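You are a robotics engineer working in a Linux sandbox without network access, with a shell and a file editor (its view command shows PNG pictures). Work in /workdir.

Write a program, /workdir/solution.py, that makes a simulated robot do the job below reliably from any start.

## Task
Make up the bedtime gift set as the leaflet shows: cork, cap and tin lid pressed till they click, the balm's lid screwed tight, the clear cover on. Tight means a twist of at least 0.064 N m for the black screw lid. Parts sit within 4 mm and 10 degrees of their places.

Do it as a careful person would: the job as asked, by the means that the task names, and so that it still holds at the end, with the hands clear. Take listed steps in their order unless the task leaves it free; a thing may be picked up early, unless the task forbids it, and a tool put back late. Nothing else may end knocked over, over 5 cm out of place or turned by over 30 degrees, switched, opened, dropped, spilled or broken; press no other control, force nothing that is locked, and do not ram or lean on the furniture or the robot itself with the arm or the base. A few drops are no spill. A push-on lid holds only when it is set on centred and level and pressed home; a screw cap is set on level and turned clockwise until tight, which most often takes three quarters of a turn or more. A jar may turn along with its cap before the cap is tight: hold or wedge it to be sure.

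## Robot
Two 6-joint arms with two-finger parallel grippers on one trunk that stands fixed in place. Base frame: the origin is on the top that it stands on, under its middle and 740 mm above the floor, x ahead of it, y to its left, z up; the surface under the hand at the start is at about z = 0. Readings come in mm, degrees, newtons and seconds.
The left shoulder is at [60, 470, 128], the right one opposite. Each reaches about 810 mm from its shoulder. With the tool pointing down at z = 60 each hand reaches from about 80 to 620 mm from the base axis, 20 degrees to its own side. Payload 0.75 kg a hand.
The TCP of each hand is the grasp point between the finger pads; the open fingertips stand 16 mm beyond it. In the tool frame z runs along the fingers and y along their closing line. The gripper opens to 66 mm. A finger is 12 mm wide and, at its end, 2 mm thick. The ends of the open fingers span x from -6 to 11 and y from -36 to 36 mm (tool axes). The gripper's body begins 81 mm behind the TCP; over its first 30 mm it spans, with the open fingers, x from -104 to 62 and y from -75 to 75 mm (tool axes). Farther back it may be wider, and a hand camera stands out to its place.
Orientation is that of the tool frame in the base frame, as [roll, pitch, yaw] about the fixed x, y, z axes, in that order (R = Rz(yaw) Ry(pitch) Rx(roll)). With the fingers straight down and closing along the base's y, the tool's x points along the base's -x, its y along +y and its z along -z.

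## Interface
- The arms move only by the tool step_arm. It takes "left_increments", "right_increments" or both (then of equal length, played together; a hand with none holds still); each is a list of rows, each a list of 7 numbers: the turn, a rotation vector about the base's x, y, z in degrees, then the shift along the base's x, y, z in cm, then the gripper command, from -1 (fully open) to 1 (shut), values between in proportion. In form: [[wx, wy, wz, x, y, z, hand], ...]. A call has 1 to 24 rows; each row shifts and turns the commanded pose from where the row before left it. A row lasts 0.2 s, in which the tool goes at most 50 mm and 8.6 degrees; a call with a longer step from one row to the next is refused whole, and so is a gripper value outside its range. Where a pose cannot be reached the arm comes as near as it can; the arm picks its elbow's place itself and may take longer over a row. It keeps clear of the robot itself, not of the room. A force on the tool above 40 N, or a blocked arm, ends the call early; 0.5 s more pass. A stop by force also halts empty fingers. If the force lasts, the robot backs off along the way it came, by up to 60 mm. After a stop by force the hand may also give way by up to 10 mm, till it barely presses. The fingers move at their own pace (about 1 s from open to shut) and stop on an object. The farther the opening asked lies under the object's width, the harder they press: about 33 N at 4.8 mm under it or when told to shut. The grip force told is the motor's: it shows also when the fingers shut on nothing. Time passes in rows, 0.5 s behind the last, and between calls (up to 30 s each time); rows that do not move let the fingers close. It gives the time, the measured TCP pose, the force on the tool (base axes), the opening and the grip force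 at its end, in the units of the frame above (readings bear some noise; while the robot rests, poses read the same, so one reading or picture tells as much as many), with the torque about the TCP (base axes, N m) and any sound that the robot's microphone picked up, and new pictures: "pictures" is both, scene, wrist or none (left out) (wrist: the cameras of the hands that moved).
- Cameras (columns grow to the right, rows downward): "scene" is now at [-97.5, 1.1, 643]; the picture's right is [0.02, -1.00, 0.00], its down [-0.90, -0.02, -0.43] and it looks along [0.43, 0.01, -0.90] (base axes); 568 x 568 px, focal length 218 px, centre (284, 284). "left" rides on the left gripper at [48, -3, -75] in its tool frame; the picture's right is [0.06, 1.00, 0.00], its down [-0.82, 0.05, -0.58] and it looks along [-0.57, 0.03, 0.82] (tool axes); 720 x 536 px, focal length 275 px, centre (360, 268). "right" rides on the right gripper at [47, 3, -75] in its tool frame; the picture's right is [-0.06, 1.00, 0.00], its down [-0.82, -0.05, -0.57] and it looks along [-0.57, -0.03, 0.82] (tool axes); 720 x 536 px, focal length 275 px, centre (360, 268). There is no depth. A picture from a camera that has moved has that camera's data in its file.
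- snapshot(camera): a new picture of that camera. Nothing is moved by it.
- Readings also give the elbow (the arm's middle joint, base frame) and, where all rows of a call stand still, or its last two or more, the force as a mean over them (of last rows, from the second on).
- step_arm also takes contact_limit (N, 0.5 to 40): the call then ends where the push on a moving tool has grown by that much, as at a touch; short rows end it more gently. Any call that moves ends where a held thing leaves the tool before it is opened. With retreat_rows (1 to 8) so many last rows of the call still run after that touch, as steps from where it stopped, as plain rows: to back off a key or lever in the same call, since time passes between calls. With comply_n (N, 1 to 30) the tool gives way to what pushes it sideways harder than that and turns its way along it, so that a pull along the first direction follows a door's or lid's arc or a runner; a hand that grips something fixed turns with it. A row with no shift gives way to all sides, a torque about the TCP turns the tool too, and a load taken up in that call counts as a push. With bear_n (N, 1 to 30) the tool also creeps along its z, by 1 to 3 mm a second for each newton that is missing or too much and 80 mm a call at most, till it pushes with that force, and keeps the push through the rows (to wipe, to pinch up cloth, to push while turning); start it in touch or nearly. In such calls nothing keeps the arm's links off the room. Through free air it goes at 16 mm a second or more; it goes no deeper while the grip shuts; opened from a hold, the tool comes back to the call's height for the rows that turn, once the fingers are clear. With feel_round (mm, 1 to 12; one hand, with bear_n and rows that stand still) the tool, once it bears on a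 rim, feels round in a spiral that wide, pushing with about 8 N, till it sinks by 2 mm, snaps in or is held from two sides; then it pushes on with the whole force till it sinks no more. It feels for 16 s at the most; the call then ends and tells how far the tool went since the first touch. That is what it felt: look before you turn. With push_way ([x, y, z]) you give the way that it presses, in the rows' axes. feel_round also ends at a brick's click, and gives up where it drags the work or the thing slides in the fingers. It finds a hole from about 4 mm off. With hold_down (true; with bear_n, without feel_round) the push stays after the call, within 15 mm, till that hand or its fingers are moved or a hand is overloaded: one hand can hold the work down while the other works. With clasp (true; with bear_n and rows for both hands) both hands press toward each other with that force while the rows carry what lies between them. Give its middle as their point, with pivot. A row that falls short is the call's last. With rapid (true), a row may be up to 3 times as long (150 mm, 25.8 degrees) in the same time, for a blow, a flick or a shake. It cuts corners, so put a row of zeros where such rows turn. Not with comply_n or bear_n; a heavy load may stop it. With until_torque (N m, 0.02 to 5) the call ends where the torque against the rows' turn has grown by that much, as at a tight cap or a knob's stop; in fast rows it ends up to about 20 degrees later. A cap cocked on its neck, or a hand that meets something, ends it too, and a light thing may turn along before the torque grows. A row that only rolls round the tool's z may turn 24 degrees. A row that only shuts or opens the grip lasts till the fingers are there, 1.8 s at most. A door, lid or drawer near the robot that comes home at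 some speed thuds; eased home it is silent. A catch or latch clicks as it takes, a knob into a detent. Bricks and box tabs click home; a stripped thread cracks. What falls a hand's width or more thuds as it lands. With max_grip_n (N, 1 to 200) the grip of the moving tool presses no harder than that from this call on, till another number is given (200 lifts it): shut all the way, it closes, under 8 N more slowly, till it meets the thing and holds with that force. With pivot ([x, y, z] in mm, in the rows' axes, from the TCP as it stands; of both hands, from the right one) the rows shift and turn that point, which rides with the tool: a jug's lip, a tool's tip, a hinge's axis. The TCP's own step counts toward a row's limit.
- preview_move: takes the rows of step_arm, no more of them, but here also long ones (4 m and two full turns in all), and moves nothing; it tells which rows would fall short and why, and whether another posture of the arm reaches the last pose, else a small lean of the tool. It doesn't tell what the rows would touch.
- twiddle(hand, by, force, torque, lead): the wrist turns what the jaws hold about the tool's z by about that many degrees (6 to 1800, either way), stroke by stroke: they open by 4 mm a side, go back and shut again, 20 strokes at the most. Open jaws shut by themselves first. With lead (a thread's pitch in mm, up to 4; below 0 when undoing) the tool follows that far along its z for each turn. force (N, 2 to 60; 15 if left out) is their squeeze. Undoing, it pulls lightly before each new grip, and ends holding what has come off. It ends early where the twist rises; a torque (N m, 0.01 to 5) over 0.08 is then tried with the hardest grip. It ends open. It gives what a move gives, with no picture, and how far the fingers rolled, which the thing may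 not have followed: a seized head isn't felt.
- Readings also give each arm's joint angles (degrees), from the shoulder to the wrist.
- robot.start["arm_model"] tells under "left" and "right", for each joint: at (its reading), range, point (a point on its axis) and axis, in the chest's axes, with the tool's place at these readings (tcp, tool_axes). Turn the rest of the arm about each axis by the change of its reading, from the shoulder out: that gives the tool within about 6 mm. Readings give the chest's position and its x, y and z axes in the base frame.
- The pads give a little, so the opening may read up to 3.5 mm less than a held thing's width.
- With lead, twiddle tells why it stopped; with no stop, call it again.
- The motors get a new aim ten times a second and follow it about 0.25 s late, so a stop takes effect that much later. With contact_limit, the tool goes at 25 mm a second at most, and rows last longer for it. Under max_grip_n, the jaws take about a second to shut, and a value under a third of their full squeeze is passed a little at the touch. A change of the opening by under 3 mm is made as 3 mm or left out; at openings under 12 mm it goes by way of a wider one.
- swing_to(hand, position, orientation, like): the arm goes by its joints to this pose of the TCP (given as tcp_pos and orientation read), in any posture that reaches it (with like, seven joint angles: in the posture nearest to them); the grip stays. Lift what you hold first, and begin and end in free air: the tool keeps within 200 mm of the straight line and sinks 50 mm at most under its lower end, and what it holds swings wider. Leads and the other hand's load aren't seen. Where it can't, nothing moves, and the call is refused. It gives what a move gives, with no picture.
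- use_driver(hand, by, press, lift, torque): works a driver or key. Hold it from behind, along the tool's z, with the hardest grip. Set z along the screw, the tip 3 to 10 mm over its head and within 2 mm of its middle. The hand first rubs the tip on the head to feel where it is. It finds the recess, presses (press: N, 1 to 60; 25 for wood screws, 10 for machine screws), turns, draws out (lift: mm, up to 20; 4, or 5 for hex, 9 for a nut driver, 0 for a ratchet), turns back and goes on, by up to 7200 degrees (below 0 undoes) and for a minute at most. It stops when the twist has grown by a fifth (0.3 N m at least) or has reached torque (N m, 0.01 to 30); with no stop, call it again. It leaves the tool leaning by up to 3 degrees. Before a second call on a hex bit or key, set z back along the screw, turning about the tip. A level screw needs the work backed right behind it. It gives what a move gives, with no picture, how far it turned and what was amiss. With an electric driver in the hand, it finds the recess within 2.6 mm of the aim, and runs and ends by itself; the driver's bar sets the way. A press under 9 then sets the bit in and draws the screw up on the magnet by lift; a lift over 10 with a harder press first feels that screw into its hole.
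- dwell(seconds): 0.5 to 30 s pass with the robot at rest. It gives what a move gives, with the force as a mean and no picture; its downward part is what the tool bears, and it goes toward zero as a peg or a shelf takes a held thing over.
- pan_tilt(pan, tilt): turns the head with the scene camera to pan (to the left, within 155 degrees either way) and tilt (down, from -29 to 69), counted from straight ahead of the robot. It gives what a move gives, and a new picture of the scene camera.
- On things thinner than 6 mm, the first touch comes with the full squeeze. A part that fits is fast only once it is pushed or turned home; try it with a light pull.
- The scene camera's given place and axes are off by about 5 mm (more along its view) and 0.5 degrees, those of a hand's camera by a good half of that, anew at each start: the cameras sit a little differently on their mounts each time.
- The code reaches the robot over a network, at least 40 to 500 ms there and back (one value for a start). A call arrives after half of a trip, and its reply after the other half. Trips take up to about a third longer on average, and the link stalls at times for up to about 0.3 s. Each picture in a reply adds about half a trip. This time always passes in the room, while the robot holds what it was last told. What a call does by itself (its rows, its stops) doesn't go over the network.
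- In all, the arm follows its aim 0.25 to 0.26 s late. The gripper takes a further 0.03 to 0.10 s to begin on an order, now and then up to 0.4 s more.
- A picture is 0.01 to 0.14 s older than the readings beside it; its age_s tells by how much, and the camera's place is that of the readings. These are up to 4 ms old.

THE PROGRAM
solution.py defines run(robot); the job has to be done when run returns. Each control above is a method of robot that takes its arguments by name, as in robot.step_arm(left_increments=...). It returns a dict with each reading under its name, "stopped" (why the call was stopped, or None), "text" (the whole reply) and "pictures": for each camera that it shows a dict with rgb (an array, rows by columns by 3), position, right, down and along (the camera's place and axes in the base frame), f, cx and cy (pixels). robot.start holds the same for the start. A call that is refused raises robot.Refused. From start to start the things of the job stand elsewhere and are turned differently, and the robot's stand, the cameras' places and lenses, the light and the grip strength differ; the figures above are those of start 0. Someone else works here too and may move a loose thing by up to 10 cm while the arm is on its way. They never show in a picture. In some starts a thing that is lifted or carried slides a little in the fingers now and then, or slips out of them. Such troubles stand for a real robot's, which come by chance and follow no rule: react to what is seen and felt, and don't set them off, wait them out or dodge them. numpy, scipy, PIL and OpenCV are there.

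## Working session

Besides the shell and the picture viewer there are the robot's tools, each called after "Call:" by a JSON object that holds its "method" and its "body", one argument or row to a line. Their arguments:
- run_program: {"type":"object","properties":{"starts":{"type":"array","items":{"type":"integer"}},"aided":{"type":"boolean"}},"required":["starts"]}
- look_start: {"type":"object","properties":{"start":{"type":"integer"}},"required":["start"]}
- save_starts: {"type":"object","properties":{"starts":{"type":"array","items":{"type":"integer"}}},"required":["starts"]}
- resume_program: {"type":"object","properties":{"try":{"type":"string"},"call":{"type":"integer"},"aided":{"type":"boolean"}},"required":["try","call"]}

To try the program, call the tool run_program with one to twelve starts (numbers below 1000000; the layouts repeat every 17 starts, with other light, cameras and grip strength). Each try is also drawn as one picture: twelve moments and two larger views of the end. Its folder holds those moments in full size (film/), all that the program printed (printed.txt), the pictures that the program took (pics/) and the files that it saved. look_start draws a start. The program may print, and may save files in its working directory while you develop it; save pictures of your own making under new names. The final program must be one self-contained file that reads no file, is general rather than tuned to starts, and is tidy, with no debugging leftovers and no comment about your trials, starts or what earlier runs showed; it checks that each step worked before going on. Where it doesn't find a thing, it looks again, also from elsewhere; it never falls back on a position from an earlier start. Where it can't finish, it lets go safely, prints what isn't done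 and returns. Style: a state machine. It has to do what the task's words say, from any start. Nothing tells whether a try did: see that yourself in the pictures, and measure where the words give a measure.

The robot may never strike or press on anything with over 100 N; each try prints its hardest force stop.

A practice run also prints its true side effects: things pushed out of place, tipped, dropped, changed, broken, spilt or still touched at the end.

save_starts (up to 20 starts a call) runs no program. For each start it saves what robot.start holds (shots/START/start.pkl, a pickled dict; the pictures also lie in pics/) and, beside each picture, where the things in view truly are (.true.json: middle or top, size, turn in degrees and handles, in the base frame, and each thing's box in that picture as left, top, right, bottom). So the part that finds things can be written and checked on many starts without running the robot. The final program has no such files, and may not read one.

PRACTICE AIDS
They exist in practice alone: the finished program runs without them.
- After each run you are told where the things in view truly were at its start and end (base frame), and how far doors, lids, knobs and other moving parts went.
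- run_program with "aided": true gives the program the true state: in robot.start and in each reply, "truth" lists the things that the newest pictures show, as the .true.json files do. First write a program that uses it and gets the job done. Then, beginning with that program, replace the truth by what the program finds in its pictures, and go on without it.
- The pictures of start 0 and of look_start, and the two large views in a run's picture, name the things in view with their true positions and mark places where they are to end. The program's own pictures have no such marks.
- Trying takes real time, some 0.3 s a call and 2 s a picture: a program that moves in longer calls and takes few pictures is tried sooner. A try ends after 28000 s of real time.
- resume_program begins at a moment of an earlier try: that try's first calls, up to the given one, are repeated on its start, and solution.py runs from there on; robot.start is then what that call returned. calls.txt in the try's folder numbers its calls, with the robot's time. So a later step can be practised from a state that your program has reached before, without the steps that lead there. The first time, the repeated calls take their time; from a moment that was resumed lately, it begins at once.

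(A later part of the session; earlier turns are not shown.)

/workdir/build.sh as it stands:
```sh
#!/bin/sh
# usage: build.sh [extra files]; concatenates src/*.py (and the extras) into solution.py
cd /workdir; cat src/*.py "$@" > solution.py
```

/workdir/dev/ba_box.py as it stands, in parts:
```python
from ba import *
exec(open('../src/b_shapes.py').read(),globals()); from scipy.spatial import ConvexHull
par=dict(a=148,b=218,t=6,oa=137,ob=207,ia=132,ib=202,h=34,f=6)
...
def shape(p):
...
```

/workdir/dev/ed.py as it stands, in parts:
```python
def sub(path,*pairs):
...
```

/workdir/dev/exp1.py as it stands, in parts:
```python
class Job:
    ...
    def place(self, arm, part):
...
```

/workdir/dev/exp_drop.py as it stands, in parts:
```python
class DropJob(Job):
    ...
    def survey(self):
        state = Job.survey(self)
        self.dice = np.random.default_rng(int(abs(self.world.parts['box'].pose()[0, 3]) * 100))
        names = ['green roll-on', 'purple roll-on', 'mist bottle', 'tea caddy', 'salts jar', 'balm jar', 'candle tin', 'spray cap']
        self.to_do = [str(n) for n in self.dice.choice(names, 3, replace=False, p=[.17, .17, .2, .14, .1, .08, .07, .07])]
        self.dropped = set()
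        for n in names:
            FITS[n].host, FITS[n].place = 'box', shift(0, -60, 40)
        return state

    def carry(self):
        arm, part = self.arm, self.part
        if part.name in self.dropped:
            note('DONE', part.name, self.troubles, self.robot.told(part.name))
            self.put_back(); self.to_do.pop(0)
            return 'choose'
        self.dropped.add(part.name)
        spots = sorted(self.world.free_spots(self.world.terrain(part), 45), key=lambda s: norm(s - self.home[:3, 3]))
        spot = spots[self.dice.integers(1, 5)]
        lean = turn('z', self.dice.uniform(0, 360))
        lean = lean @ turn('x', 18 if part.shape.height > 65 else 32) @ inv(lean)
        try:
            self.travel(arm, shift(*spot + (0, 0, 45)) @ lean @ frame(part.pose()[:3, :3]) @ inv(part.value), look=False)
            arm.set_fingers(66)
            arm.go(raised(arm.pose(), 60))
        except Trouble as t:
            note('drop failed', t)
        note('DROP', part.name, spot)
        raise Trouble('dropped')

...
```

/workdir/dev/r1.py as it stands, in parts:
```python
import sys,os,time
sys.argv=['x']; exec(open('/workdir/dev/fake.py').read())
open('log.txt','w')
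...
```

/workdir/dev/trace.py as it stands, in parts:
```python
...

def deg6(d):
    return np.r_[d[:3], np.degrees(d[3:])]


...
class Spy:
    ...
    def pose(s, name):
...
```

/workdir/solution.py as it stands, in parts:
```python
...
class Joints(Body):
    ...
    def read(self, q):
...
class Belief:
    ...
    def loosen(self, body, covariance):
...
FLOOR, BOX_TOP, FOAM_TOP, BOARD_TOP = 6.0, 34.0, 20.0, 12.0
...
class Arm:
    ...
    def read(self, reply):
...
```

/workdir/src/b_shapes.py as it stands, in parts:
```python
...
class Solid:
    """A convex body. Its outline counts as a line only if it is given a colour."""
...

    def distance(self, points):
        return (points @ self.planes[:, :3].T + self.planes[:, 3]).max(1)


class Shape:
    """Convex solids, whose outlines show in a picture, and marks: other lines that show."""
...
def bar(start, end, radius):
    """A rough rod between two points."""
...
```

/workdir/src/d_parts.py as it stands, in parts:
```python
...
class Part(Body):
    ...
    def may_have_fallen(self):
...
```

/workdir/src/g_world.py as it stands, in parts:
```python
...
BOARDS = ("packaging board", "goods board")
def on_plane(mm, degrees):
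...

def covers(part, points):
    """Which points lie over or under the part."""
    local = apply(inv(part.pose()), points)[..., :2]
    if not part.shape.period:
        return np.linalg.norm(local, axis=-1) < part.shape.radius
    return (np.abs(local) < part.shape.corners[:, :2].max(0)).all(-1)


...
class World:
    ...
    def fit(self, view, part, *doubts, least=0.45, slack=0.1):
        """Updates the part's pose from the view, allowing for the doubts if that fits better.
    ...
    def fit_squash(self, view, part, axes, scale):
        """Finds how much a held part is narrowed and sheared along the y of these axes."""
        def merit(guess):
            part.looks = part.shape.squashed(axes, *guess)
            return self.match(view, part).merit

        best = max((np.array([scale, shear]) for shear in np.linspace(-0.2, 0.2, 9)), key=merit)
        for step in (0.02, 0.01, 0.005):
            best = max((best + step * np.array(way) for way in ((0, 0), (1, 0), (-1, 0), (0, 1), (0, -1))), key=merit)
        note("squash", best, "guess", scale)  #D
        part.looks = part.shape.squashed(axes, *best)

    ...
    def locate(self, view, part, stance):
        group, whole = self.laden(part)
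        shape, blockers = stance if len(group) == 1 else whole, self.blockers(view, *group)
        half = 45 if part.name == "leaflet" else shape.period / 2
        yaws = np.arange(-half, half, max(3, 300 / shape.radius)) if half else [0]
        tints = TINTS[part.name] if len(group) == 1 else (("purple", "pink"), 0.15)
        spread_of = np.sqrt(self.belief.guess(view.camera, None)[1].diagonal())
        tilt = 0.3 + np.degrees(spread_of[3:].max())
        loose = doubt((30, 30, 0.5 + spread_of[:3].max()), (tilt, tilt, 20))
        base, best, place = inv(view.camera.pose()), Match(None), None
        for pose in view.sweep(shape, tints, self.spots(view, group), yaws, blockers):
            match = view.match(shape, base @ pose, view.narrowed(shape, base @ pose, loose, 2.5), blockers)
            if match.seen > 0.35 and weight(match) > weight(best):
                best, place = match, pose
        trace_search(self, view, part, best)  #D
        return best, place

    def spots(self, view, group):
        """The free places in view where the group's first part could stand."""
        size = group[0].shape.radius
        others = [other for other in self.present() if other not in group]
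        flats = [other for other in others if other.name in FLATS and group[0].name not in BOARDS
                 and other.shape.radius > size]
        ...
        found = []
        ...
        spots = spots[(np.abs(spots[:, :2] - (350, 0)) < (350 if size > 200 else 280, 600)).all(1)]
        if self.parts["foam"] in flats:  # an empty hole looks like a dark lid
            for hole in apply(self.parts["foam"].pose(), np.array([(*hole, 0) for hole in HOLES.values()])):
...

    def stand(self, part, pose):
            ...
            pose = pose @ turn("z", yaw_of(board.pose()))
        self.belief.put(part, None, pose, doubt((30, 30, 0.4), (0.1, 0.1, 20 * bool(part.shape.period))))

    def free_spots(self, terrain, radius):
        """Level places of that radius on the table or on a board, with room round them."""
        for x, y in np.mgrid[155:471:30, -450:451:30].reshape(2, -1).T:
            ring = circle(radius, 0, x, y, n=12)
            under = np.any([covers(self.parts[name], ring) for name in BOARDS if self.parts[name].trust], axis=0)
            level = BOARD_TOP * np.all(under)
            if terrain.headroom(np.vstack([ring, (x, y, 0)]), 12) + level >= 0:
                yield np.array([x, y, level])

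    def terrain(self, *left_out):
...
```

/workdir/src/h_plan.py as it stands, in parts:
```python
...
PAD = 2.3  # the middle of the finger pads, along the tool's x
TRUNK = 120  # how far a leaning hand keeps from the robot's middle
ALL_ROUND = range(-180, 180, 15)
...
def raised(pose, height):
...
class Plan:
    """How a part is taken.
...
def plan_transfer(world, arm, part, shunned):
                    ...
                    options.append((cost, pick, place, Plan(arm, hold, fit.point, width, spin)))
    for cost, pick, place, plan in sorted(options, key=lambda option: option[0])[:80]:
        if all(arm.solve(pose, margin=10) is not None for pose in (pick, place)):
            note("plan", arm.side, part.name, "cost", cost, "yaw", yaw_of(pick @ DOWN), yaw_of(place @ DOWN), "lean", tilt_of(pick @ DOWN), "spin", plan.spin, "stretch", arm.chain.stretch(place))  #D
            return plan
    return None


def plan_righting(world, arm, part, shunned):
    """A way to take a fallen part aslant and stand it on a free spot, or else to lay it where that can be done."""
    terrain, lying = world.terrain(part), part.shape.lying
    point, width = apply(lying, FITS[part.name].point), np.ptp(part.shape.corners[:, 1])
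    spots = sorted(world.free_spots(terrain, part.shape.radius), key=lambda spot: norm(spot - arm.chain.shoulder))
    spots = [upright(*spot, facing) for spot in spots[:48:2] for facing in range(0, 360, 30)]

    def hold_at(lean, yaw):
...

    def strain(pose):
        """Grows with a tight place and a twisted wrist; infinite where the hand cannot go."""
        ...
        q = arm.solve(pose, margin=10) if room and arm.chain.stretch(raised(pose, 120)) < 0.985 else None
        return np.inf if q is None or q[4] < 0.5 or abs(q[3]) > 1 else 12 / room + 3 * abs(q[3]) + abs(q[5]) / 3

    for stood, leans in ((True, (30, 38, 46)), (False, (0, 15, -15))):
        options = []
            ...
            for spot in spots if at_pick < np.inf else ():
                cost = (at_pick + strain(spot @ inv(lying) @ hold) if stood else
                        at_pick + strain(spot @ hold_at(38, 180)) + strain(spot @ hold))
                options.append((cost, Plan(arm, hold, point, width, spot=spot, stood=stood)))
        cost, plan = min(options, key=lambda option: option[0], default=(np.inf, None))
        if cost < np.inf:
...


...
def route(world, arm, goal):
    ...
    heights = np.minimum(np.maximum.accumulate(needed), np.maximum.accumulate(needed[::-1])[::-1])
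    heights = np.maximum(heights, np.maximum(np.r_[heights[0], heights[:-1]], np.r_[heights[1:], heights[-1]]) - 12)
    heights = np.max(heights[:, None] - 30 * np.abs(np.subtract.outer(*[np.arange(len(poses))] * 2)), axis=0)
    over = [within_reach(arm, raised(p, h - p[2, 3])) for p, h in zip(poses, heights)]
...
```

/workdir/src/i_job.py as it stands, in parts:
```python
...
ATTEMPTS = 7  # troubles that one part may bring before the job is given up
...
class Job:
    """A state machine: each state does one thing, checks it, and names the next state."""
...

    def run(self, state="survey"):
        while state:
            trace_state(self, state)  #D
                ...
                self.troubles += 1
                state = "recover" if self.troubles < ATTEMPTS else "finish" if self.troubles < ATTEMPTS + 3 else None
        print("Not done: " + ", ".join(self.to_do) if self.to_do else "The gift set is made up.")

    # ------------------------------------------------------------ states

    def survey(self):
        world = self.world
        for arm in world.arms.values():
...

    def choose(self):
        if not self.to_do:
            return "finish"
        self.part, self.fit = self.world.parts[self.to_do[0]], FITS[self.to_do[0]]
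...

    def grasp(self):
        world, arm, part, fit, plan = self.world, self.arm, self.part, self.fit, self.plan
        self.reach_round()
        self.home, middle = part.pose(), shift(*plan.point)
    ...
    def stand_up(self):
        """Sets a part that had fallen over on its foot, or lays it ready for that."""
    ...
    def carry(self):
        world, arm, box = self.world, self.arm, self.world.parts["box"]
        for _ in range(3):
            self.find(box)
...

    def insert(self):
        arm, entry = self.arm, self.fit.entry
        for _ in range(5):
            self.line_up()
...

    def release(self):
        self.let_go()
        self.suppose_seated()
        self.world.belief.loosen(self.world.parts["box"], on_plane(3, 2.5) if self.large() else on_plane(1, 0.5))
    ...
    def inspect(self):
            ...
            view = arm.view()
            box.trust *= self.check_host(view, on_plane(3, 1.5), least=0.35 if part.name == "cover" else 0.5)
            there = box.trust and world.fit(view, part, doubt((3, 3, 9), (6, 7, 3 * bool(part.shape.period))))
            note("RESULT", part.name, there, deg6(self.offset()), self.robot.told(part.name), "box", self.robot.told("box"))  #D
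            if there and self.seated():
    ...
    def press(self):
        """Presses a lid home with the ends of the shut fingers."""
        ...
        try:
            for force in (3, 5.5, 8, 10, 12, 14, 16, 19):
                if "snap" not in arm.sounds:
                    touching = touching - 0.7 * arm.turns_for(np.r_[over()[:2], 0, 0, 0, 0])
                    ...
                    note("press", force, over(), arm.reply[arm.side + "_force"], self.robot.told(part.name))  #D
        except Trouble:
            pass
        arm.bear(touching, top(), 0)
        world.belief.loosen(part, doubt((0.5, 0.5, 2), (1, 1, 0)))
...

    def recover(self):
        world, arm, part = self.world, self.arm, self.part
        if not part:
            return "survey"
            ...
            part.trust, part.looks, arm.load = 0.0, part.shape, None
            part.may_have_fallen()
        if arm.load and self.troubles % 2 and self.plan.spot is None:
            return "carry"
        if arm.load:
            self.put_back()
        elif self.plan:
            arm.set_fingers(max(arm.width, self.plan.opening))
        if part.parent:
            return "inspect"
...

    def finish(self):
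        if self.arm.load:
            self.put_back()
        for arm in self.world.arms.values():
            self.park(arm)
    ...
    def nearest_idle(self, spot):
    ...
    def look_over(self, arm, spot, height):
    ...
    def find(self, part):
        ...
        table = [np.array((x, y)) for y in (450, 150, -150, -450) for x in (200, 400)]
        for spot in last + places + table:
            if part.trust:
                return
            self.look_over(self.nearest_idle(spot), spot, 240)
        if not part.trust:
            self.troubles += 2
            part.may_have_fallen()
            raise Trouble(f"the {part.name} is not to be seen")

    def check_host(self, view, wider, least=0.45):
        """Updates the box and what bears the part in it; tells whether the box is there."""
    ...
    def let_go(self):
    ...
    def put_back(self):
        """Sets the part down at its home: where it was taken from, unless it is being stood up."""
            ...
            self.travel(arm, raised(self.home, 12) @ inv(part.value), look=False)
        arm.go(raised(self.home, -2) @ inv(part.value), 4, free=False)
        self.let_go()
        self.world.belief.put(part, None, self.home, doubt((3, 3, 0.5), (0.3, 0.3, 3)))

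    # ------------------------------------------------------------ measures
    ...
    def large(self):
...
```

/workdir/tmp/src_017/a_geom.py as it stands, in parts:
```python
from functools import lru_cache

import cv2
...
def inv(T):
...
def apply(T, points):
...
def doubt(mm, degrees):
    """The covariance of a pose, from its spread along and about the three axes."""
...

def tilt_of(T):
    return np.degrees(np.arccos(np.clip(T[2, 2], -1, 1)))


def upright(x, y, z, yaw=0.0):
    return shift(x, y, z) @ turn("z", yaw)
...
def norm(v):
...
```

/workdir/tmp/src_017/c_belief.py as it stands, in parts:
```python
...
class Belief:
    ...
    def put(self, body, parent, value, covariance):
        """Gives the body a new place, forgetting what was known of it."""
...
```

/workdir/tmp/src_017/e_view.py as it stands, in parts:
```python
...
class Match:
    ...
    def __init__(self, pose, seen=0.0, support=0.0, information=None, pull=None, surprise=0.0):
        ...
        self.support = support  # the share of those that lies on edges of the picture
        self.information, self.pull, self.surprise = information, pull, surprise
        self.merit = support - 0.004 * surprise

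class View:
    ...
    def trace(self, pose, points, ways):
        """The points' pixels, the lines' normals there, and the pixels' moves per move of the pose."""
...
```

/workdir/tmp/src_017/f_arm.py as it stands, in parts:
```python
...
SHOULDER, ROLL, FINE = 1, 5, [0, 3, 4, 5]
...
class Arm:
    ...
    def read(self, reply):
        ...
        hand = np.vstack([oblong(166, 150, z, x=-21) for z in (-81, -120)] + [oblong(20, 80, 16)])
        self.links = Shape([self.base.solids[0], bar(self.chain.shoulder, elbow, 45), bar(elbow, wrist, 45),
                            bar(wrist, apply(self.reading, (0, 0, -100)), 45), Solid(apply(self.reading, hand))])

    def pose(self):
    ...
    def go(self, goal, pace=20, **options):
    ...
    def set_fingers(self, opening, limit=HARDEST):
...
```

```bash
cd /workdir; python3 - <<'E'
import sys; sys.path.insert(0,'/workdir/dev')
from ed import sub
sub('src/a_geom.py',('from functools import lru_cache\n','from contextlib import suppress\nfrom functools import lru_cache\n'))
sub('src/g_world.py',
('''def covers(part, points):
    """Which points lie over or under the part."""''','''def covers(part, points, margin=0):
    """Which points lie over or under the part, grown by the margin."""'''),
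('''axis=-1) < part.shape.radius
    return (np.abs(local) < part.shape.corners[:, :2].max(0)).all(-1)''','''axis=-1) < part.shape.radius + margin
    return (np.abs(local) < part.shape.corners[:, :2].max(0) + margin).all(-1)'''),
('''        if self.parts["foam"] in flats:''','''        if self.parts["box"] in flats:  # its walls look like the sides of a purple thing
            spots = spots[covers(self.parts["box"], spots, -28) | ~covers(self.parts["box"], spots, 9)]
        if self.parts["foam"] in flats:'''))
sub('src/h_plan.py',('TRUNK = 120','TRUNK = 75'),('(False, (0, 15, -15))','(False, (0, 15, -15, 30, -30, 45, -45))'),
('''        return np.inf if q is None or q[4] < 0.5 or abs(q[3]) > 1 else''','''        return np.inf if q is None or q[4] < 0.35 or abs(q[3]) > 1.1 else'''),
('''                cost = (at_pick + strain(spot @ inv(lying) @ hold) if stood else
                        at_pick + strain(spot @ hold_at(38, 180)) + strain(spot @ hold))
                options.append((cost, Plan(arm, hold, point, width, spot=spot, stood=stood)))
''','''                cost = at_pick + strain(spot @ inv(lying) @ hold if stood else spot @ hold)
                options.append((cost, Plan(arm, hold, point, width, spot=spot, stood=stood)))
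'''),
('''            return plan
    return None


def awkward''','''            return plan
        spots = [spot for spot in spots if strain(spot @ hold_at(38, 180)) < 4]
    return None


def awkward'''))
sub('src/i_job.py',
('''            part.may_have_fallen()
        if arm.load and self.troubles % 2 and self.plan.spot is None:
            return "carry"
        if arm.load:
            self.put_back()
        elif self.plan:
            arm.set_fingers(max(arm.width, self.plan.opening))
''','''        if arm.load and self.troubles % 2 and self.plan.spot is None:
            return "carry"
        self.free_hand()
'''),
('''    def finish(self):
        if self.arm.load:
            self.put_back()
''','''    def finish(self):
        self.free_hand()
'''),
('''        for spot in last + places + table:
            if part.trust:
                return
            self.look_over(self.nearest_idle(spot), spot, 240)
        if not part.trust:
            self.troubles += 2
            part.may_have_fallen()
''','''        for looks, spot in enumerate(last + last + places + table):
            if part.trust:
                return
            if last and looks == len(last):
                part.may_have_fallen()
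            self.look_over(self.nearest_idle(spot), spot, 240)
        if not part.trust:
            self.troubles += 3
'''),
('''        arm.go(raised(self.home, -2) @ inv(part.value), 4, free=False)
        self.let_go()
        self.world.belief.put(part, None, self.home, doubt((3, 3, 0.5), (0.3, 0.3, 3)))
''','''        with suppress(Trouble):  # it may touch down early
            arm.go(raised(self.home, -2) @ inv(part.value), 4, free=False)
        self.let_go()
        self.world.belief.put(part, None, self.home, doubt((3, 3, 0.5), (0.3, 0.3, 3)))
        arm.go(raised(arm.pose(), 35), 12)

    def free_hand(self):
        """Lets go of whatever the fingers hold, where it is safe."""
        if self.arm.load and self.turned:
            self.let_go()
        elif self.arm.load:
            self.put_back()
        elif self.plan:
            self.arm.set_fingers(max(self.arm.width, self.plan.opening))
'''),
('''        except Trouble:
            pass
''',''),
('''        try:
            for force in''','''        with suppress(Trouble):  # a stop by force ends the push
            for force in'''))
sub('dev/exp_drop.py',
('''        spots = sorted(self.world.free_spots(self.world.terrain(part), 45), key=lambda s: norm(s - self.home[:3, 3]))
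        spot = spots[self.dice.integers(1, 5)]
''','''        spot = self.home[:3, 3] + (0, 0, 0)
        if self.dice.random() < 0.5:
            mid = (self.home[:3, 3] + self.world.parts['box'].pose()[:3, 3]) / 2
            spot = min(self.world.free_spots(self.world.terrain(part), 25), key=lambda s: norm(s - mid))
'''),
('''18 if part.shape.height > 65 else 32''','''12 if part.shape.height > 65 else 25'''),
('''            self.put_back(); self.to_do.pop(0)
''','''            self.put_back(); self.to_do.pop(0); arm.go(raised(arm.pose(), 40))
'''),
("p=[.17, .17, .2, .14, .1, .08, .07, .07]","p=[.22, .26, .22, .12, .08, .04, .03, .03]"))
E
./build.sh dev/trace.py dev/main.py; python3 dev/fake.py 7; python3 dev/r1.py; ./build.sh dev/trace.py dev/exp_drop.py
```

```text
The gift set is made up.
7 sim 601 cpu 16 calls 276
25 17
green roll-on -121221222 0.8 s
mist bottle 1211221221 0.5 s
tea caddy 222221222- 1.0 s
candle tin 21212-2121 0.7 s
spray cap 2122221111 1.1 s
41 20
green roll-on --21223121 0.8 s
mist bottle 1211211221 0.7 s
tea caddy 2221222121 1.3 s
candle tin 2222212221 1.1 s
spray cap 2222221212 1.4 s
```

Call:
{"method": "run_program", "body": {
  "starts": [22,1,3,4,12],
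  "aided": true
}}

```text
start 22: the program ran to its end; ended at 162 s after 44 calls; force stops 0; side effects: none; picture: runs/020_start22/film.png
truly, at the start (base frame, mm): purple gift box base middle [284.0, -62.0, 17.0], turned -71.0 degrees; pink foam insert middle [220.0, 294.0, 22.0], turned -103.0 degrees; bath salts jar middle [439.0, -452.0, 44.0], turned -90.0 degrees; pillow mist bottle middle [440.0, -367.0, 57.0], turned -90.0 degrees; travel candle tin middle [435.0, -287.0, 36.0], turned -90.0 degrees; purple roll-on oil middle [304.0, -456.0, 47.0], turned -90.0 degrees; green roll-on oil middle [370.0, -276.0, 47.0], turned -90.0 degrees; square balm jar middle [371.0, -406.0, 35.0], turned -82.0 degrees; teal tea caddy middle [370.0, -339.0, 42.0], turned -96.0 degrees; clear gift cover middle [384.0, 256.0, 73.0], turned -103.0 degrees; cork stopper middle [239.0, -451.0, 22.0], turned 90.0 degrees; white spray cap middle [240.0, -336.0, 25.0], turned 90.0 degrees; copper tin lid middle [305.0, -281.0, 18.0], turned 90.0 degrees; black screw lid middle [300.0, -381.0, 19.0], turned 90.0 degrees; gift set leaflet middle [600.0, -30.0, 133.0], turned -90.0 degrees; gift packaging board middle [306.0, 274.0, 6.0], turned -103.0 degrees
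truly, at the end (base frame, mm): purple gift box base middle [284.0, -62.0, 17.0], turned -71.0 degrees; pink foam insert middle [220.0, 294.0, 22.0], turned -103.0 degrees; bath salts jar middle [439.0, -452.0, 44.0], turned -90.0 degrees; pillow mist bottle middle [440.0, -367.0, 57.0], turned -90.0 degrees; travel candle tin middle [435.0, -287.0, 36.0], turned -90.0 degrees; purple roll-on oil middle [349.0, -224.0, 11.0], turned -90.0 degrees; green roll-on oil middle [370.0, -276.0, 47.0], turned -90.0 degrees; square balm jar middle [371.0, -406.0, 35.0], turned -82.0 degrees; teal tea caddy middle [370.0, -339.0, 42.0], turned -96.0 degrees; clear gift cover middle [384.0, 256.0, 73.0], turned -103.0 degrees; cork stopper middle [239.0, -451.0, 22.0], turned 90.0 degrees; white spray cap middle [240.0, -336.0, 25.0], turned 90.0 degrees; copper tin lid middle [305.0, -281.0, 18.0], turned 90.0 degrees; black screw lid middle [300.0, -381.0, 19.0], turned 90.0 degrees; gift goods board middle [340.0, -366.0, 6.0], turned -90.0 degrees; gift packaging board middle [306.0, 274.0, 6.0], turned -103.0 degrees
carry: dropped
approach: no grip on the purple roll-on leaves room for the hand
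approach: no grip on the purple roll-on leaves room for the hand
approach: no grip on the purple roll-on leaves room for the hand
approach: no grip on the purple roll-on leaves room for the hand
approach: no grip on the purple roll-on leaves room for the hand
approach: no grip on the purple roll-on leaves room for the hand
Not done: purple roll-on, mist bottle, balm jar

start 1: the program ran to its end; ended at 208 s after 71 calls; force stops 0; side effects: none; picture: runs/020_start1/film.png
truly, at the start (base frame, mm): purple gift box base middle [303.0, 38.0, 17.0], turned -108.0 degrees; pink foam insert middle [237.0, 341.0, 22.0], turned -96.0 degrees; bath salts jar middle [433.0, -424.0, 44.0], turned -83.0 degrees; pillow mist bottle middle [423.0, -339.0, 57.0], turned -83.0 degrees; travel candle tin middle [409.0, -260.0, 36.0], turned -83.0 degrees; purple roll-on oil middle [300.0, -445.0, 47.0], turned -83.0 degrees; green roll-on oil middle [343.0, -258.0, 47.0], turned -83.0 degrees; square balm jar middle [361.0, -387.0, 35.0], turned -75.0 degrees; teal tea caddy middle [351.0, -321.0, 42.0], turned -89.0 degrees; clear gift cover middle [405.0, 324.0, 73.0], turned -96.0 degrees; cork stopper middle [235.0, -447.0, 22.0], turned 97.0 degrees; white spray cap middle [221.0, -333.0, 25.0], turned 97.0 degrees; copper tin lid middle [279.0, -271.0, 18.0], turned 97.0 degrees; black screw lid middle [286.0, -371.0, 19.0], turned 97.0 degrees; gift set leaflet middle [593.0, -53.0, 133.0], turned -90.0 degrees; gift packaging board middle [325.0, 332.0, 6.0], turned -96.0 degrees
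truly, at the end (base frame, mm): purple gift box base middle [303.0, 38.0, 17.0], turned -108.0 degrees; pink foam insert middle [237.0, 341.0, 22.0], turned -96.0 degrees; bath salts jar middle [433.0, -424.0, 44.0], turned -83.0 degrees; pillow mist bottle middle [423.0, -339.0, 57.0], turned -83.0 degrees; travel candle tin middle [408.0, -260.0, 36.0], turned -78.0 degrees; purple roll-on oil middle [303.0, -187.0, 35.0], turned -83.0 degrees; green roll-on oil middle [343.0, -258.0, 47.0], turned -83.0 degrees; square balm jar middle [361.0, -387.0, 35.0], turned -75.0 degrees; teal tea caddy middle [357.0, -331.0, 42.0], turned -95.0 degrees; clear gift cover middle [405.0, 324.0, 73.0], turned -96.0 degrees; cork stopper middle [235.0, -447.0, 22.0], turned 97.0 degrees; white spray cap middle [221.0, -333.0, 25.0], turned 97.0 degrees; copper tin lid middle [279.0, -271.0, 18.0], turned 97.0 degrees; black screw lid middle [286.0, -371.0, 19.0], turned 97.0 degrees; gift goods board middle [324.0, -351.0, 6.0], turned -83.0 degrees; gift packaging board middle [325.0, 332.0, 6.0], turned -96.0 degrees
carry: dropped
carry: dropped
carry: dropped
The gift set is made up.

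start 3: the program ran to its end; ended at 228 s after 70 calls; force stops 0; side effects: none; picture: runs/020_start3/film.png
truly, at the start (base frame, mm): purple gift box base middle [294.0, -63.0, 17.0], turned -69.0 degrees; pink foam insert middle [201.0, 244.0, 22.0], turned -87.0 degrees; bath salts jar middle [429.0, -433.0, 44.0], turned -87.0 degrees; pillow mist bottle middle [425.0, -348.0, 57.0], turned -87.0 degrees; travel candle tin middle [417.0, -269.0, 36.0], turned -87.0 degrees; purple roll-on oil middle [294.0, -444.0, 47.0], turned -87.0 degrees; green roll-on oil middle [351.0, -262.0, 47.0], turned -87.0 degrees; square balm jar middle [359.0, -391.0, 35.0], turned -79.0 degrees; teal tea caddy middle [354.0, -325.0, 42.0], turned -93.0 degrees; clear gift cover middle [369.0, 254.0, 73.0], turned -87.0 degrees; cork stopper middle [229.0, -442.0, 22.0], turned 93.0 degrees; white spray cap middle [224.0, -327.0, 25.0], turned 93.0 degrees; copper tin lid middle [286.0, -270.0, 18.0], turned 93.0 degrees; black screw lid middle [286.0, -370.0, 19.0], turned 93.0 degrees; gift goods board middle [325.0, -353.0, 6.0], turned -87.0 degrees; gift packaging board middle [289.0, 249.0, 6.0], turned -87.0 degrees
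truly, at the end (base frame, mm): purple gift box base middle [294.0, -63.0, 17.0], turned -69.0 degrees; pink foam insert middle [201.0, 244.0, 22.0], turned -87.0 degrees; bath salts jar middle [429.0, -433.0, 44.0], turned -87.0 degrees; pillow mist bottle middle [426.0, -351.0, 57.0], turned -87.0 degrees; travel candle tin middle [390.0, -186.0, 24.0], turned -84.0 degrees; purple roll-on oil middle [294.0, -444.0, 47.0], turned -87.0 degrees; green roll-on oil middle [351.0, -262.0, 47.0], turned -87.0 degrees; square balm jar middle [359.0, -391.0, 35.0], turned -79.0 degrees; teal tea caddy middle [349.0, -320.0, 42.0], turned -88.0 degrees; clear gift cover middle [369.0, 254.0, 73.0], turned -87.0 degrees; cork stopper middle [229.0, -442.0, 22.0], turned 93.0 degrees; white spray cap middle [224.0, -327.0, 25.0], turned 93.0 degrees; copper tin lid middle [286.0, -270.0, 18.0], turned 93.0 degrees; black screw lid middle [286.0, -370.0, 19.0], turned 93.0 degrees; gift goods board middle [325.0, -353.0, 6.0], turned -87.0 degrees; gift packaging board middle [289.0, 249.0, 6.0], turned -87.0 degrees
carry: dropped
carry: dropped
carry: dropped
The gift set is made up.

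start 4: the program ran to its end; ended at 551 s after 91 calls; force stops 0; side effects: none; picture: runs/020_start4/film.png
truly, at the start (base frame, mm): purple gift box base middle [317.0, 28.0, 17.0], turned -95.0 degrees; pink foam insert middle [275.0, 328.0, 22.0], turned -92.0 degrees; bath salts jar middle [431.0, -456.0, 44.0], turned -95.0 degrees; pillow mist bottle middle [438.0, -371.0, 57.0], turned -95.0 degrees; travel candle tin middle [439.0, -291.0, 36.0], turned -95.0 degrees; purple roll-on oil middle [296.0, -449.0, 47.0], turned -95.0 degrees; green roll-on oil middle [376.0, -276.0, 47.0], turned -95.0 degrees; square balm jar middle [367.0, -405.0, 35.0], turned -87.0 degrees; teal tea caddy middle [370.0, -338.0, 42.0], turned -100.0 degrees; clear gift cover middle [443.0, 323.0, 73.0], turned -92.0 degrees; cork stopper middle [231.0, -439.0, 22.0], turned 85.0 degrees; white spray cap middle [241.0, -324.0, 25.0], turned 85.0 degrees; copper tin lid middle [310.0, -275.0, 18.0], turned 85.0 degrees; black screw lid middle [297.0, -374.0, 19.0], turned 85.0 degrees; gift set leaflet middle [600.0, -30.0, 133.0], turned -90.0 degrees; gift goods board middle [338.0, -363.0, 6.0], turned -95.0 degrees
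truly, at the end (base frame, mm): purple gift box base middle [317.0, 28.0, 17.0], turned -95.0 degrees; pink foam insert middle [275.0, 328.0, 22.0], turned -92.0 degrees; bath salts jar middle [431.0, -456.0, 44.0], turned -95.0 degrees; pillow mist bottle middle [438.0, -371.0, 57.0], turned -95.0 degrees; travel candle tin middle [439.0, -291.0, 36.0], turned -95.0 degrees; purple roll-on oil middle [296.0, -449.0, 47.0], turned -95.0 degrees; green roll-on oil middle [392.0, -229.0, 19.0], turned 9.0 degrees; square balm jar middle [367.0, -405.0, 35.0], turned -87.0 degrees; teal tea caddy middle [370.0, -338.0, 42.0], turned -100.0 degrees; clear gift cover middle [443.0, 323.0, 73.0], turned -92.0 degrees; cork stopper middle [231.0, -439.0, 22.0], turned 85.0 degrees; white spray cap middle [241.0, -324.0, 25.0], turned 85.0 degrees; copper tin lid middle [310.0, -275.0, 18.0], turned 85.0 degrees; black screw lid middle [297.0, -374.0, 19.0], turned 85.0 degrees; gift goods board middle [338.0, -363.0, 6.0], turned -95.0 degrees; gift packaging board middle [363.0, 325.0, 6.0], turned -92.0 degrees
carry: dropped
approach: the green roll-on is not where it seems to be
approach: the green roll-on is not where it seems to be
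approach: the green roll-on is not where it seems to be
approach: the green roll-on is not where it seems to be
approach: the green roll-on is not where it seems to be
approach: the green roll-on is not where it seems to be
Not done: green roll-on, tea caddy, purple roll-on

start 12: the program ran to its end; ended at 214 s after 72 calls; force stops 0; side effects: none; picture: runs/020_start12/film.png
truly, at the start (base frame, mm): purple gift box base middle [309.0, -12.0, 17.0], turned -95.0 degrees; pink foam insert middle [250.0, 333.0, 22.0], turned -87.0 degrees; bath salts jar middle [420.0, -448.0, 44.0], turned -94.0 degrees; pillow mist bottle middle [427.0, -363.0, 57.0], turned -94.0 degrees; travel candle tin middle [428.0, -283.0, 36.0], turned -94.0 degrees; purple roll-on oil middle [285.0, -442.0, 47.0], turned -94.0 degrees; green roll-on oil middle [364.0, -268.0, 47.0], turned -94.0 degrees; square balm jar middle [356.0, -397.0, 35.0], turned -86.0 degrees; teal tea caddy middle [359.0, -330.0, 42.0], turned -100.0 degrees; clear gift cover middle [417.0, 341.0, 73.0], turned -87.0 degrees; cork stopper middle [221.0, -432.0, 22.0], turned 86.0 degrees; white spray cap middle [230.0, -317.0, 25.0], turned 86.0 degrees; copper tin lid middle [299.0, -268.0, 18.0], turned 86.0 degrees; black screw lid middle [286.0, -367.0, 19.0], turned 86.0 degrees; gift set leaflet middle [600.0, -30.0, 133.0], turned -90.0 degrees; gift goods board middle [327.0, -355.0, 6.0], turned -94.0 degrees
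truly, at the end (base frame, mm): purple gift box base middle [309.0, -12.0, 17.0], turned -95.0 degrees; pink foam insert middle [250.0, 333.0, 22.0], turned -87.0 degrees; bath salts jar middle [420.0, -448.0, 44.0], turned -94.0 degrees; pillow mist bottle middle [358.0, -185.0, 45.0], turned -91.0 degrees; travel candle tin middle [428.0, -283.0, 36.0], turned -94.0 degrees; purple roll-on oil middle [284.0, -440.0, 47.0], turned -88.0 degrees; green roll-on oil middle [365.0, -268.0, 47.0], turned -95.0 degrees; square balm jar middle [356.0, -397.0, 35.0], turned -86.0 degrees; teal tea caddy middle [359.0, -330.0, 42.0], turned -100.0 degrees; clear gift cover middle [417.0, 341.0, 73.0], turned -87.0 degrees; cork stopper middle [221.0, -432.0, 22.0], turned 86.0 degrees; white spray cap middle [230.0, -317.0, 25.0], turned 86.0 degrees; copper tin lid middle [299.0, -268.0, 18.0], turned 86.0 degrees; black screw lid middle [286.0, -367.0, 19.0], turned 86.0 degrees; gift goods board middle [327.0, -355.0, 6.0], turned -94.0 degrees; gift packaging board middle [337.0, 337.0, 6.0], turned -87.0 degrees
carry: dropped
carry: dropped
carry: dropped
The gift set is made up.
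```

```bash
cd /workdir; for r in 1 3 12; do grep -E "truly" runs/020_start$r/log.txt | grep -cE ", (8[0-9]|90), \["; done; python3 - <<'E'
import sys; sys.path.insert(0,'/workdir/dev')
from ed import sub
sub('src/g_world.py',
('''        loose = doubt((30, 30, 0.5 + spread_of[:3].max()), (tilt, tilt, 20))
''','''        loose = doubt((30, 30, 0.5 + spread_of[:3].max()), (tilt, tilt, 20)) + askew(shape)
'''),
('''        self.belief.put(part, None, pose, doubt((30, 30, 0.4), (0.1, 0.1, 20 * bool(part.shape.period))))
''','''        level = doubt((30, 30, 0.4), (0.1, 0.1, 20 * bool(part.shape.period)))
        self.belief.put(part, None, pose, level + askew(part.shape))
'''),
('''def covers(part''','''def askew(shape):
    """The added doubt of a fallen thing's pose: it may lie across an edge."""
    return doubt((0, 0, 4), (0, 7, 0)) * (shape.lying is not None)


def covers(part'''))
sub('src/i_job.py',('''    def run(self, state="survey"):
''','''    def run(self):
        state = "survey"
'''))
E
cat > dev/final.py <<'E'
"""builds the tidy solution.py"""
import glob
HEAD = '''"""Makes up the bedtime gift set.

Every thing is known by its shape. The shapes' outlines are matched to the edges in the cameras'
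pictures, and one Kalman filter estimates the things' poses along with the errors of the arms and of
the cameras. The state machine Job takes the leaflet's steps in their order:

    survey -> choose -> approach -> grasp -> carry -> insert -> release -> inspect -> choose ... finish

A push-on lid goes from inspect to press. The screw lid goes from insert to screw, and by way of
regrip back to screw till it is tight. A part that has fallen over goes from grasp to stand_up. A state
that fails its check leads to recover.

Lengths are in mm. Poses are 4 x 4 matrices; a small move is a shift and a rotation vector.
"""
'''
TAIL = '''

def run(robot):
    Job(robot).run()
'''
body = ''.join(l for f in sorted(glob.glob('/workdir/src/*.py')) for l in open(f) if not l.rstrip().endswith('#D'))
open('/workdir/solution.py', 'w').write(HEAD + body + TAIL)
E
python3 dev/final.py; wc solution.py; python3 -c "import pyflakes" ; python3 - <<'E'
import ast,collections,re
src=open('/workdir/solution.py').read(); t=ast.parse(src)
names=collections.Counter(re.findall(r'[A-Za-z_]\w*',src))
print('used once:',[n.name for n in ast.walk(t) if isinstance(n,(ast.FunctionDef,ast.ClassDef)) and names[n.name]<2])
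print('globals once:',[x.id for n in t.body if isinstance(n,ast.Assign) for x in ast.walk(n.targets[0]) if isinstance(x,ast.Name) and names[x.id]<2])
for f in ast.walk(t):
    if isinstance(f,ast.FunctionDef):
        st={x.id for x in ast.walk(f) if isinstance(x,ast.Name) and isinstance(x.ctx,ast.Store)}|{a.arg for a in f.args.args}
        ld={x.id for x in ast.walk(f) if isinstance(x,ast.Name) and isinstance(x.ctx,ast.Load)}
        if st-ld-{'_','self'}: print(f.name,st-ld-{'_','self'})
at=collections.Counter(x.attr for x in ast.walk(t) if isinstance(x,ast.Attribute) and isinstance(x.ctx,ast.Load))
print('attrs never read',{x.attr for x in ast.walk(t) if isinstance(x,ast.Attribute) and isinstance(x.ctx,ast.Store) and not at[x.attr]})
print([ (i+1,len(l)) for i,l in enumerate(src.split('\n')) if len(l)>112])
print(re.findall(r'note\(|trace_|#D|\.told|deg6',src))
E
```

```text
0
0
0
 1974 11150 92340 solution.py
used once: ['tilt_of', 'distance']
globals once: []
carry {'world'}
attrs never read {'surprise'}
[(822, 113), (1109, 118), (1204, 113), (1382, 115), (1385, 114), (1396, 115), (1454, 116), (1490, 117), (1651, 113)]
[]Traceback (most recent call last):
  File "<string>", line 1, in <module>
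    import pyflakes
ModuleNotFoundError: No module named 'pyflakes'
```

```bash
cd /workdir; python3 - <<'E'
import sys; sys.path.insert(0,'/workdir/dev')
from ed import sub
sub('src/b_shapes.py',('''
    def distance(self, points):
        return (points @ self.planes[:, :3].T + self.planes[:, 3]).max(1)
''',''))
sub('src/a_geom.py',('''def tilt_of(T):
    return np.degrees(np.arccos(np.clip(T[2, 2], -1, 1)))


''',''))
sub('dev/trace.py',('def deg6(d):','''def tilt_of(T):
    return np.degrees(np.arccos(np.clip(T[2, 2], -1, 1)))


def deg6(d):'''))
sub('src/e_view.py',('''        self.information, self.pull, self.surprise = information, pull, surprise
''','''        self.information, self.pull = information, pull
        self.surprise = surprise  #D
'''))
sub('src/f_arm.py',('''        self.links = Shape([self.base.solids[0], bar(self.chain.shoulder, elbow, 45), bar(elbow, wrist, 45),
                            bar(wrist, apply(self.reading, (0, 0, -100)), 45), Solid(apply(self.reading, hand))])
''','''        joints = [self.chain.shoulder, elbow, wrist, apply(self.reading, (0, 0, -100))]
        self.links = Shape([self.base.solids[0], Solid(apply(self.reading, hand))]
                           + [bar(a, b, 45) for a, b in zip(joints, joints[1:])])
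'''))
sub('src/g_world.py',('''            best = max((best + step * np.array(way) for way in ((0, 0), (1, 0), (-1, 0), (0, 1), (0, -1))), key=merit)
''','''            best = max(best + step * np.array([(0, 0), (1, 0), (-1, 0), (0, 1), (0, -1)]), key=merit)
'''),
('''        for x, y in np.mgrid[155''','''        boards = [self.parts[name] for name in BOARDS if self.parts[name].trust]
        for x, y in np.mgrid[155'''),
('''            under = np.any([covers(self.parts[name], ring) for name in BOARDS if self.parts[name].trust], axis=0)
            level = BOARD_TOP * np.all(under)
''','''            level = BOARD_TOP * any(covers(board, ring).all() for board in boards)
'''))
sub('src/h_plan.py',('''    """A way to take a fallen part aslant and stand it on a free spot, or else to lay it where that can be done."""
''','''    """A way to take a fallen part aslant and stand it on a free spot; None if there is none.

    If the hand cannot lean far enough where the part lies, the plan first lays it where the hand can.
    """
'''),
('''    spots = sorted(world.free_spots(terrain, part.shape.radius), key=lambda spot: norm(spot - arm.chain.shoulder))
''','''    spots = sorted(world.free_spots(terrain, part.shape.radius), key=lambda at: norm(at - arm.chain.shoulder))
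'''),
('''        return np.inf if q is None or q[4] < 0.35 or abs(q[3]) > 1.1 else 12 / room + 3 * abs(q[3]) + abs(q[5]) / 3
''','''        if q is None or q[4] < 0.35 or abs(q[3]) > 1.1:
            return np.inf
        return 12 / room + 3 * abs(q[3]) + abs(q[ROLL]) / 3
'''),
('''    heights = np.maximum(heights, np.maximum(np.r_[heights[0], heights[:-1]], np.r_[heights[1:], heights[-1]]) - 12)
''','''    padded = np.pad(heights, 1, mode="edge")
    heights = np.maximum(heights, np.maximum(padded[:-2], padded[2:]) - 12)
'''),
('''    for cost, pick, place, plan in sorted(options, key=lambda option: option[0])[:80]:''','''    for _, pick, place, plan in sorted(options, key=lambda option: option[0])[:80]:'''),
('''"cost", cost, "yaw"''','''"cost", _, "yaw"'''))
sub('src/i_job.py',
('''                state = "recover" if self.troubles < ATTEMPTS else "finish" if self.troubles < ATTEMPTS + 3 else None
''','''                state = self.after_trouble()
'''),
('''    # ------------------------------------------------------------ states

    def survey(self):
''','''    def after_trouble(self):
        if self.troubles < ATTEMPTS:
            return "recover"
        return "finish" if self.troubles < ATTEMPTS + 5 else None

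    # ------------------------------------------------------------ states

    def survey(self):
        """Finds the boards, the box and every part, and with them the errors of the arms."""
'''),
('''    def choose(self):
''','''    def choose(self):
        """Takes up the leaflet's next step."""
'''),
('''    def grasp(self):
''','''    def grasp(self):
        """Shuts the fingers on the part, lifts it a little and sees how it is held."""
'''),
('''        world, arm, box = self.world, self.arm, self.world.parts["box"]
        for _ in range(3):''','''        """Brings the part over its place, and makes sure that the box is where it was."""
        arm, box = self.arm, self.world.parts["box"]
        for _ in range(3):'''),
('''    def insert(self):
''','''    def insert(self):
        """Lowers the part into its place; where it catches, lifts it and aims anew."""
'''),
('''    def release(self):
''','''    def release(self):
        """Opens the fingers, with the part in its place."""
'''),
('''    def recover(self):
''','''    def recover(self):
        """Goes on from whatever a failed step has left in the hand."""
'''),
('''    def finish(self):
''','''    def finish(self):
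        """Takes the empty hands clear of the work."""
'''),
('''            box.trust *= self.check_host(view, on_plane(3, 1.5), least=0.35 if part.name == "cover" else 0.5)
            there = box.trust and world.fit(view, part, doubt((3, 3, 9), (6, 7, 3 * bool(part.shape.period))))
''','''            box.trust *= self.check_host(view, on_plane(3, 1.5), least=0.35 if part.name == "cover" else 0.5)
            there = box.trust and world.fit(view, part, doubt((3, 3, 9), (6, 7, 3 * bool(part.shape.period))))
'''))
E
./build.sh dev/trace.py dev/main.py; python3 dev/fake.py 7 12; python3 dev/r1.py | head -4; python3 dev/final.py; awk 'length>112{print FILENAME":"FNR": "$0}' solution.py; python3 -c "
import importlib.util as u; s=u.spec_from_file_location('s','/workdir/solution.py'); m=u.module_from_spec(s); s.loader.exec_module(m); print('ok',m.run)"; cp -r src tmp/src_020
```

```text
The gift set is made up.
7 sim 601 cpu 14 calls 276
The gift set is made up.
12 sim 599 cpu 14 calls 274
25 17
green roll-on -121221222 0.8 s
mist bottle 1211221221 0.5 s
tea caddy 222221222- 1.0 s
solution.py:1662:         self.world.belief.loosen(self.world.parts["box"], on_plane(3, 2.5) if self.large() else on_plane(1, 0.5))
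ok <function run at 0x7fe0c41faa20>
```

```bash
cd /workdir; python3 - <<'E'
import sys; sys.path.insert(0,'/workdir/dev')
from ed import sub
sub('src/i_job.py',('''        self.world.belief.loosen(self.world.parts["box"], on_plane(3, 2.5) if self.large() else on_plane(1, 0.5))
''','''        jolt = on_plane(3, 2.5) if self.large() else on_plane(1, 0.5)
        self.world.belief.loosen(self.world.parts["box"], jolt)
'''))
E
./build.sh dev/trace.py dev/main.py; python3 dev/fake.py 3; python3 dev/final.py; md5sum solution.py; cp solution.py tmp/final_021.py
```

```text
The gift set is made up.
3 sim 599 cpu 17 calls 276
c89f75b279fc69cd28d20aa3c0f604f1  solution.py
```

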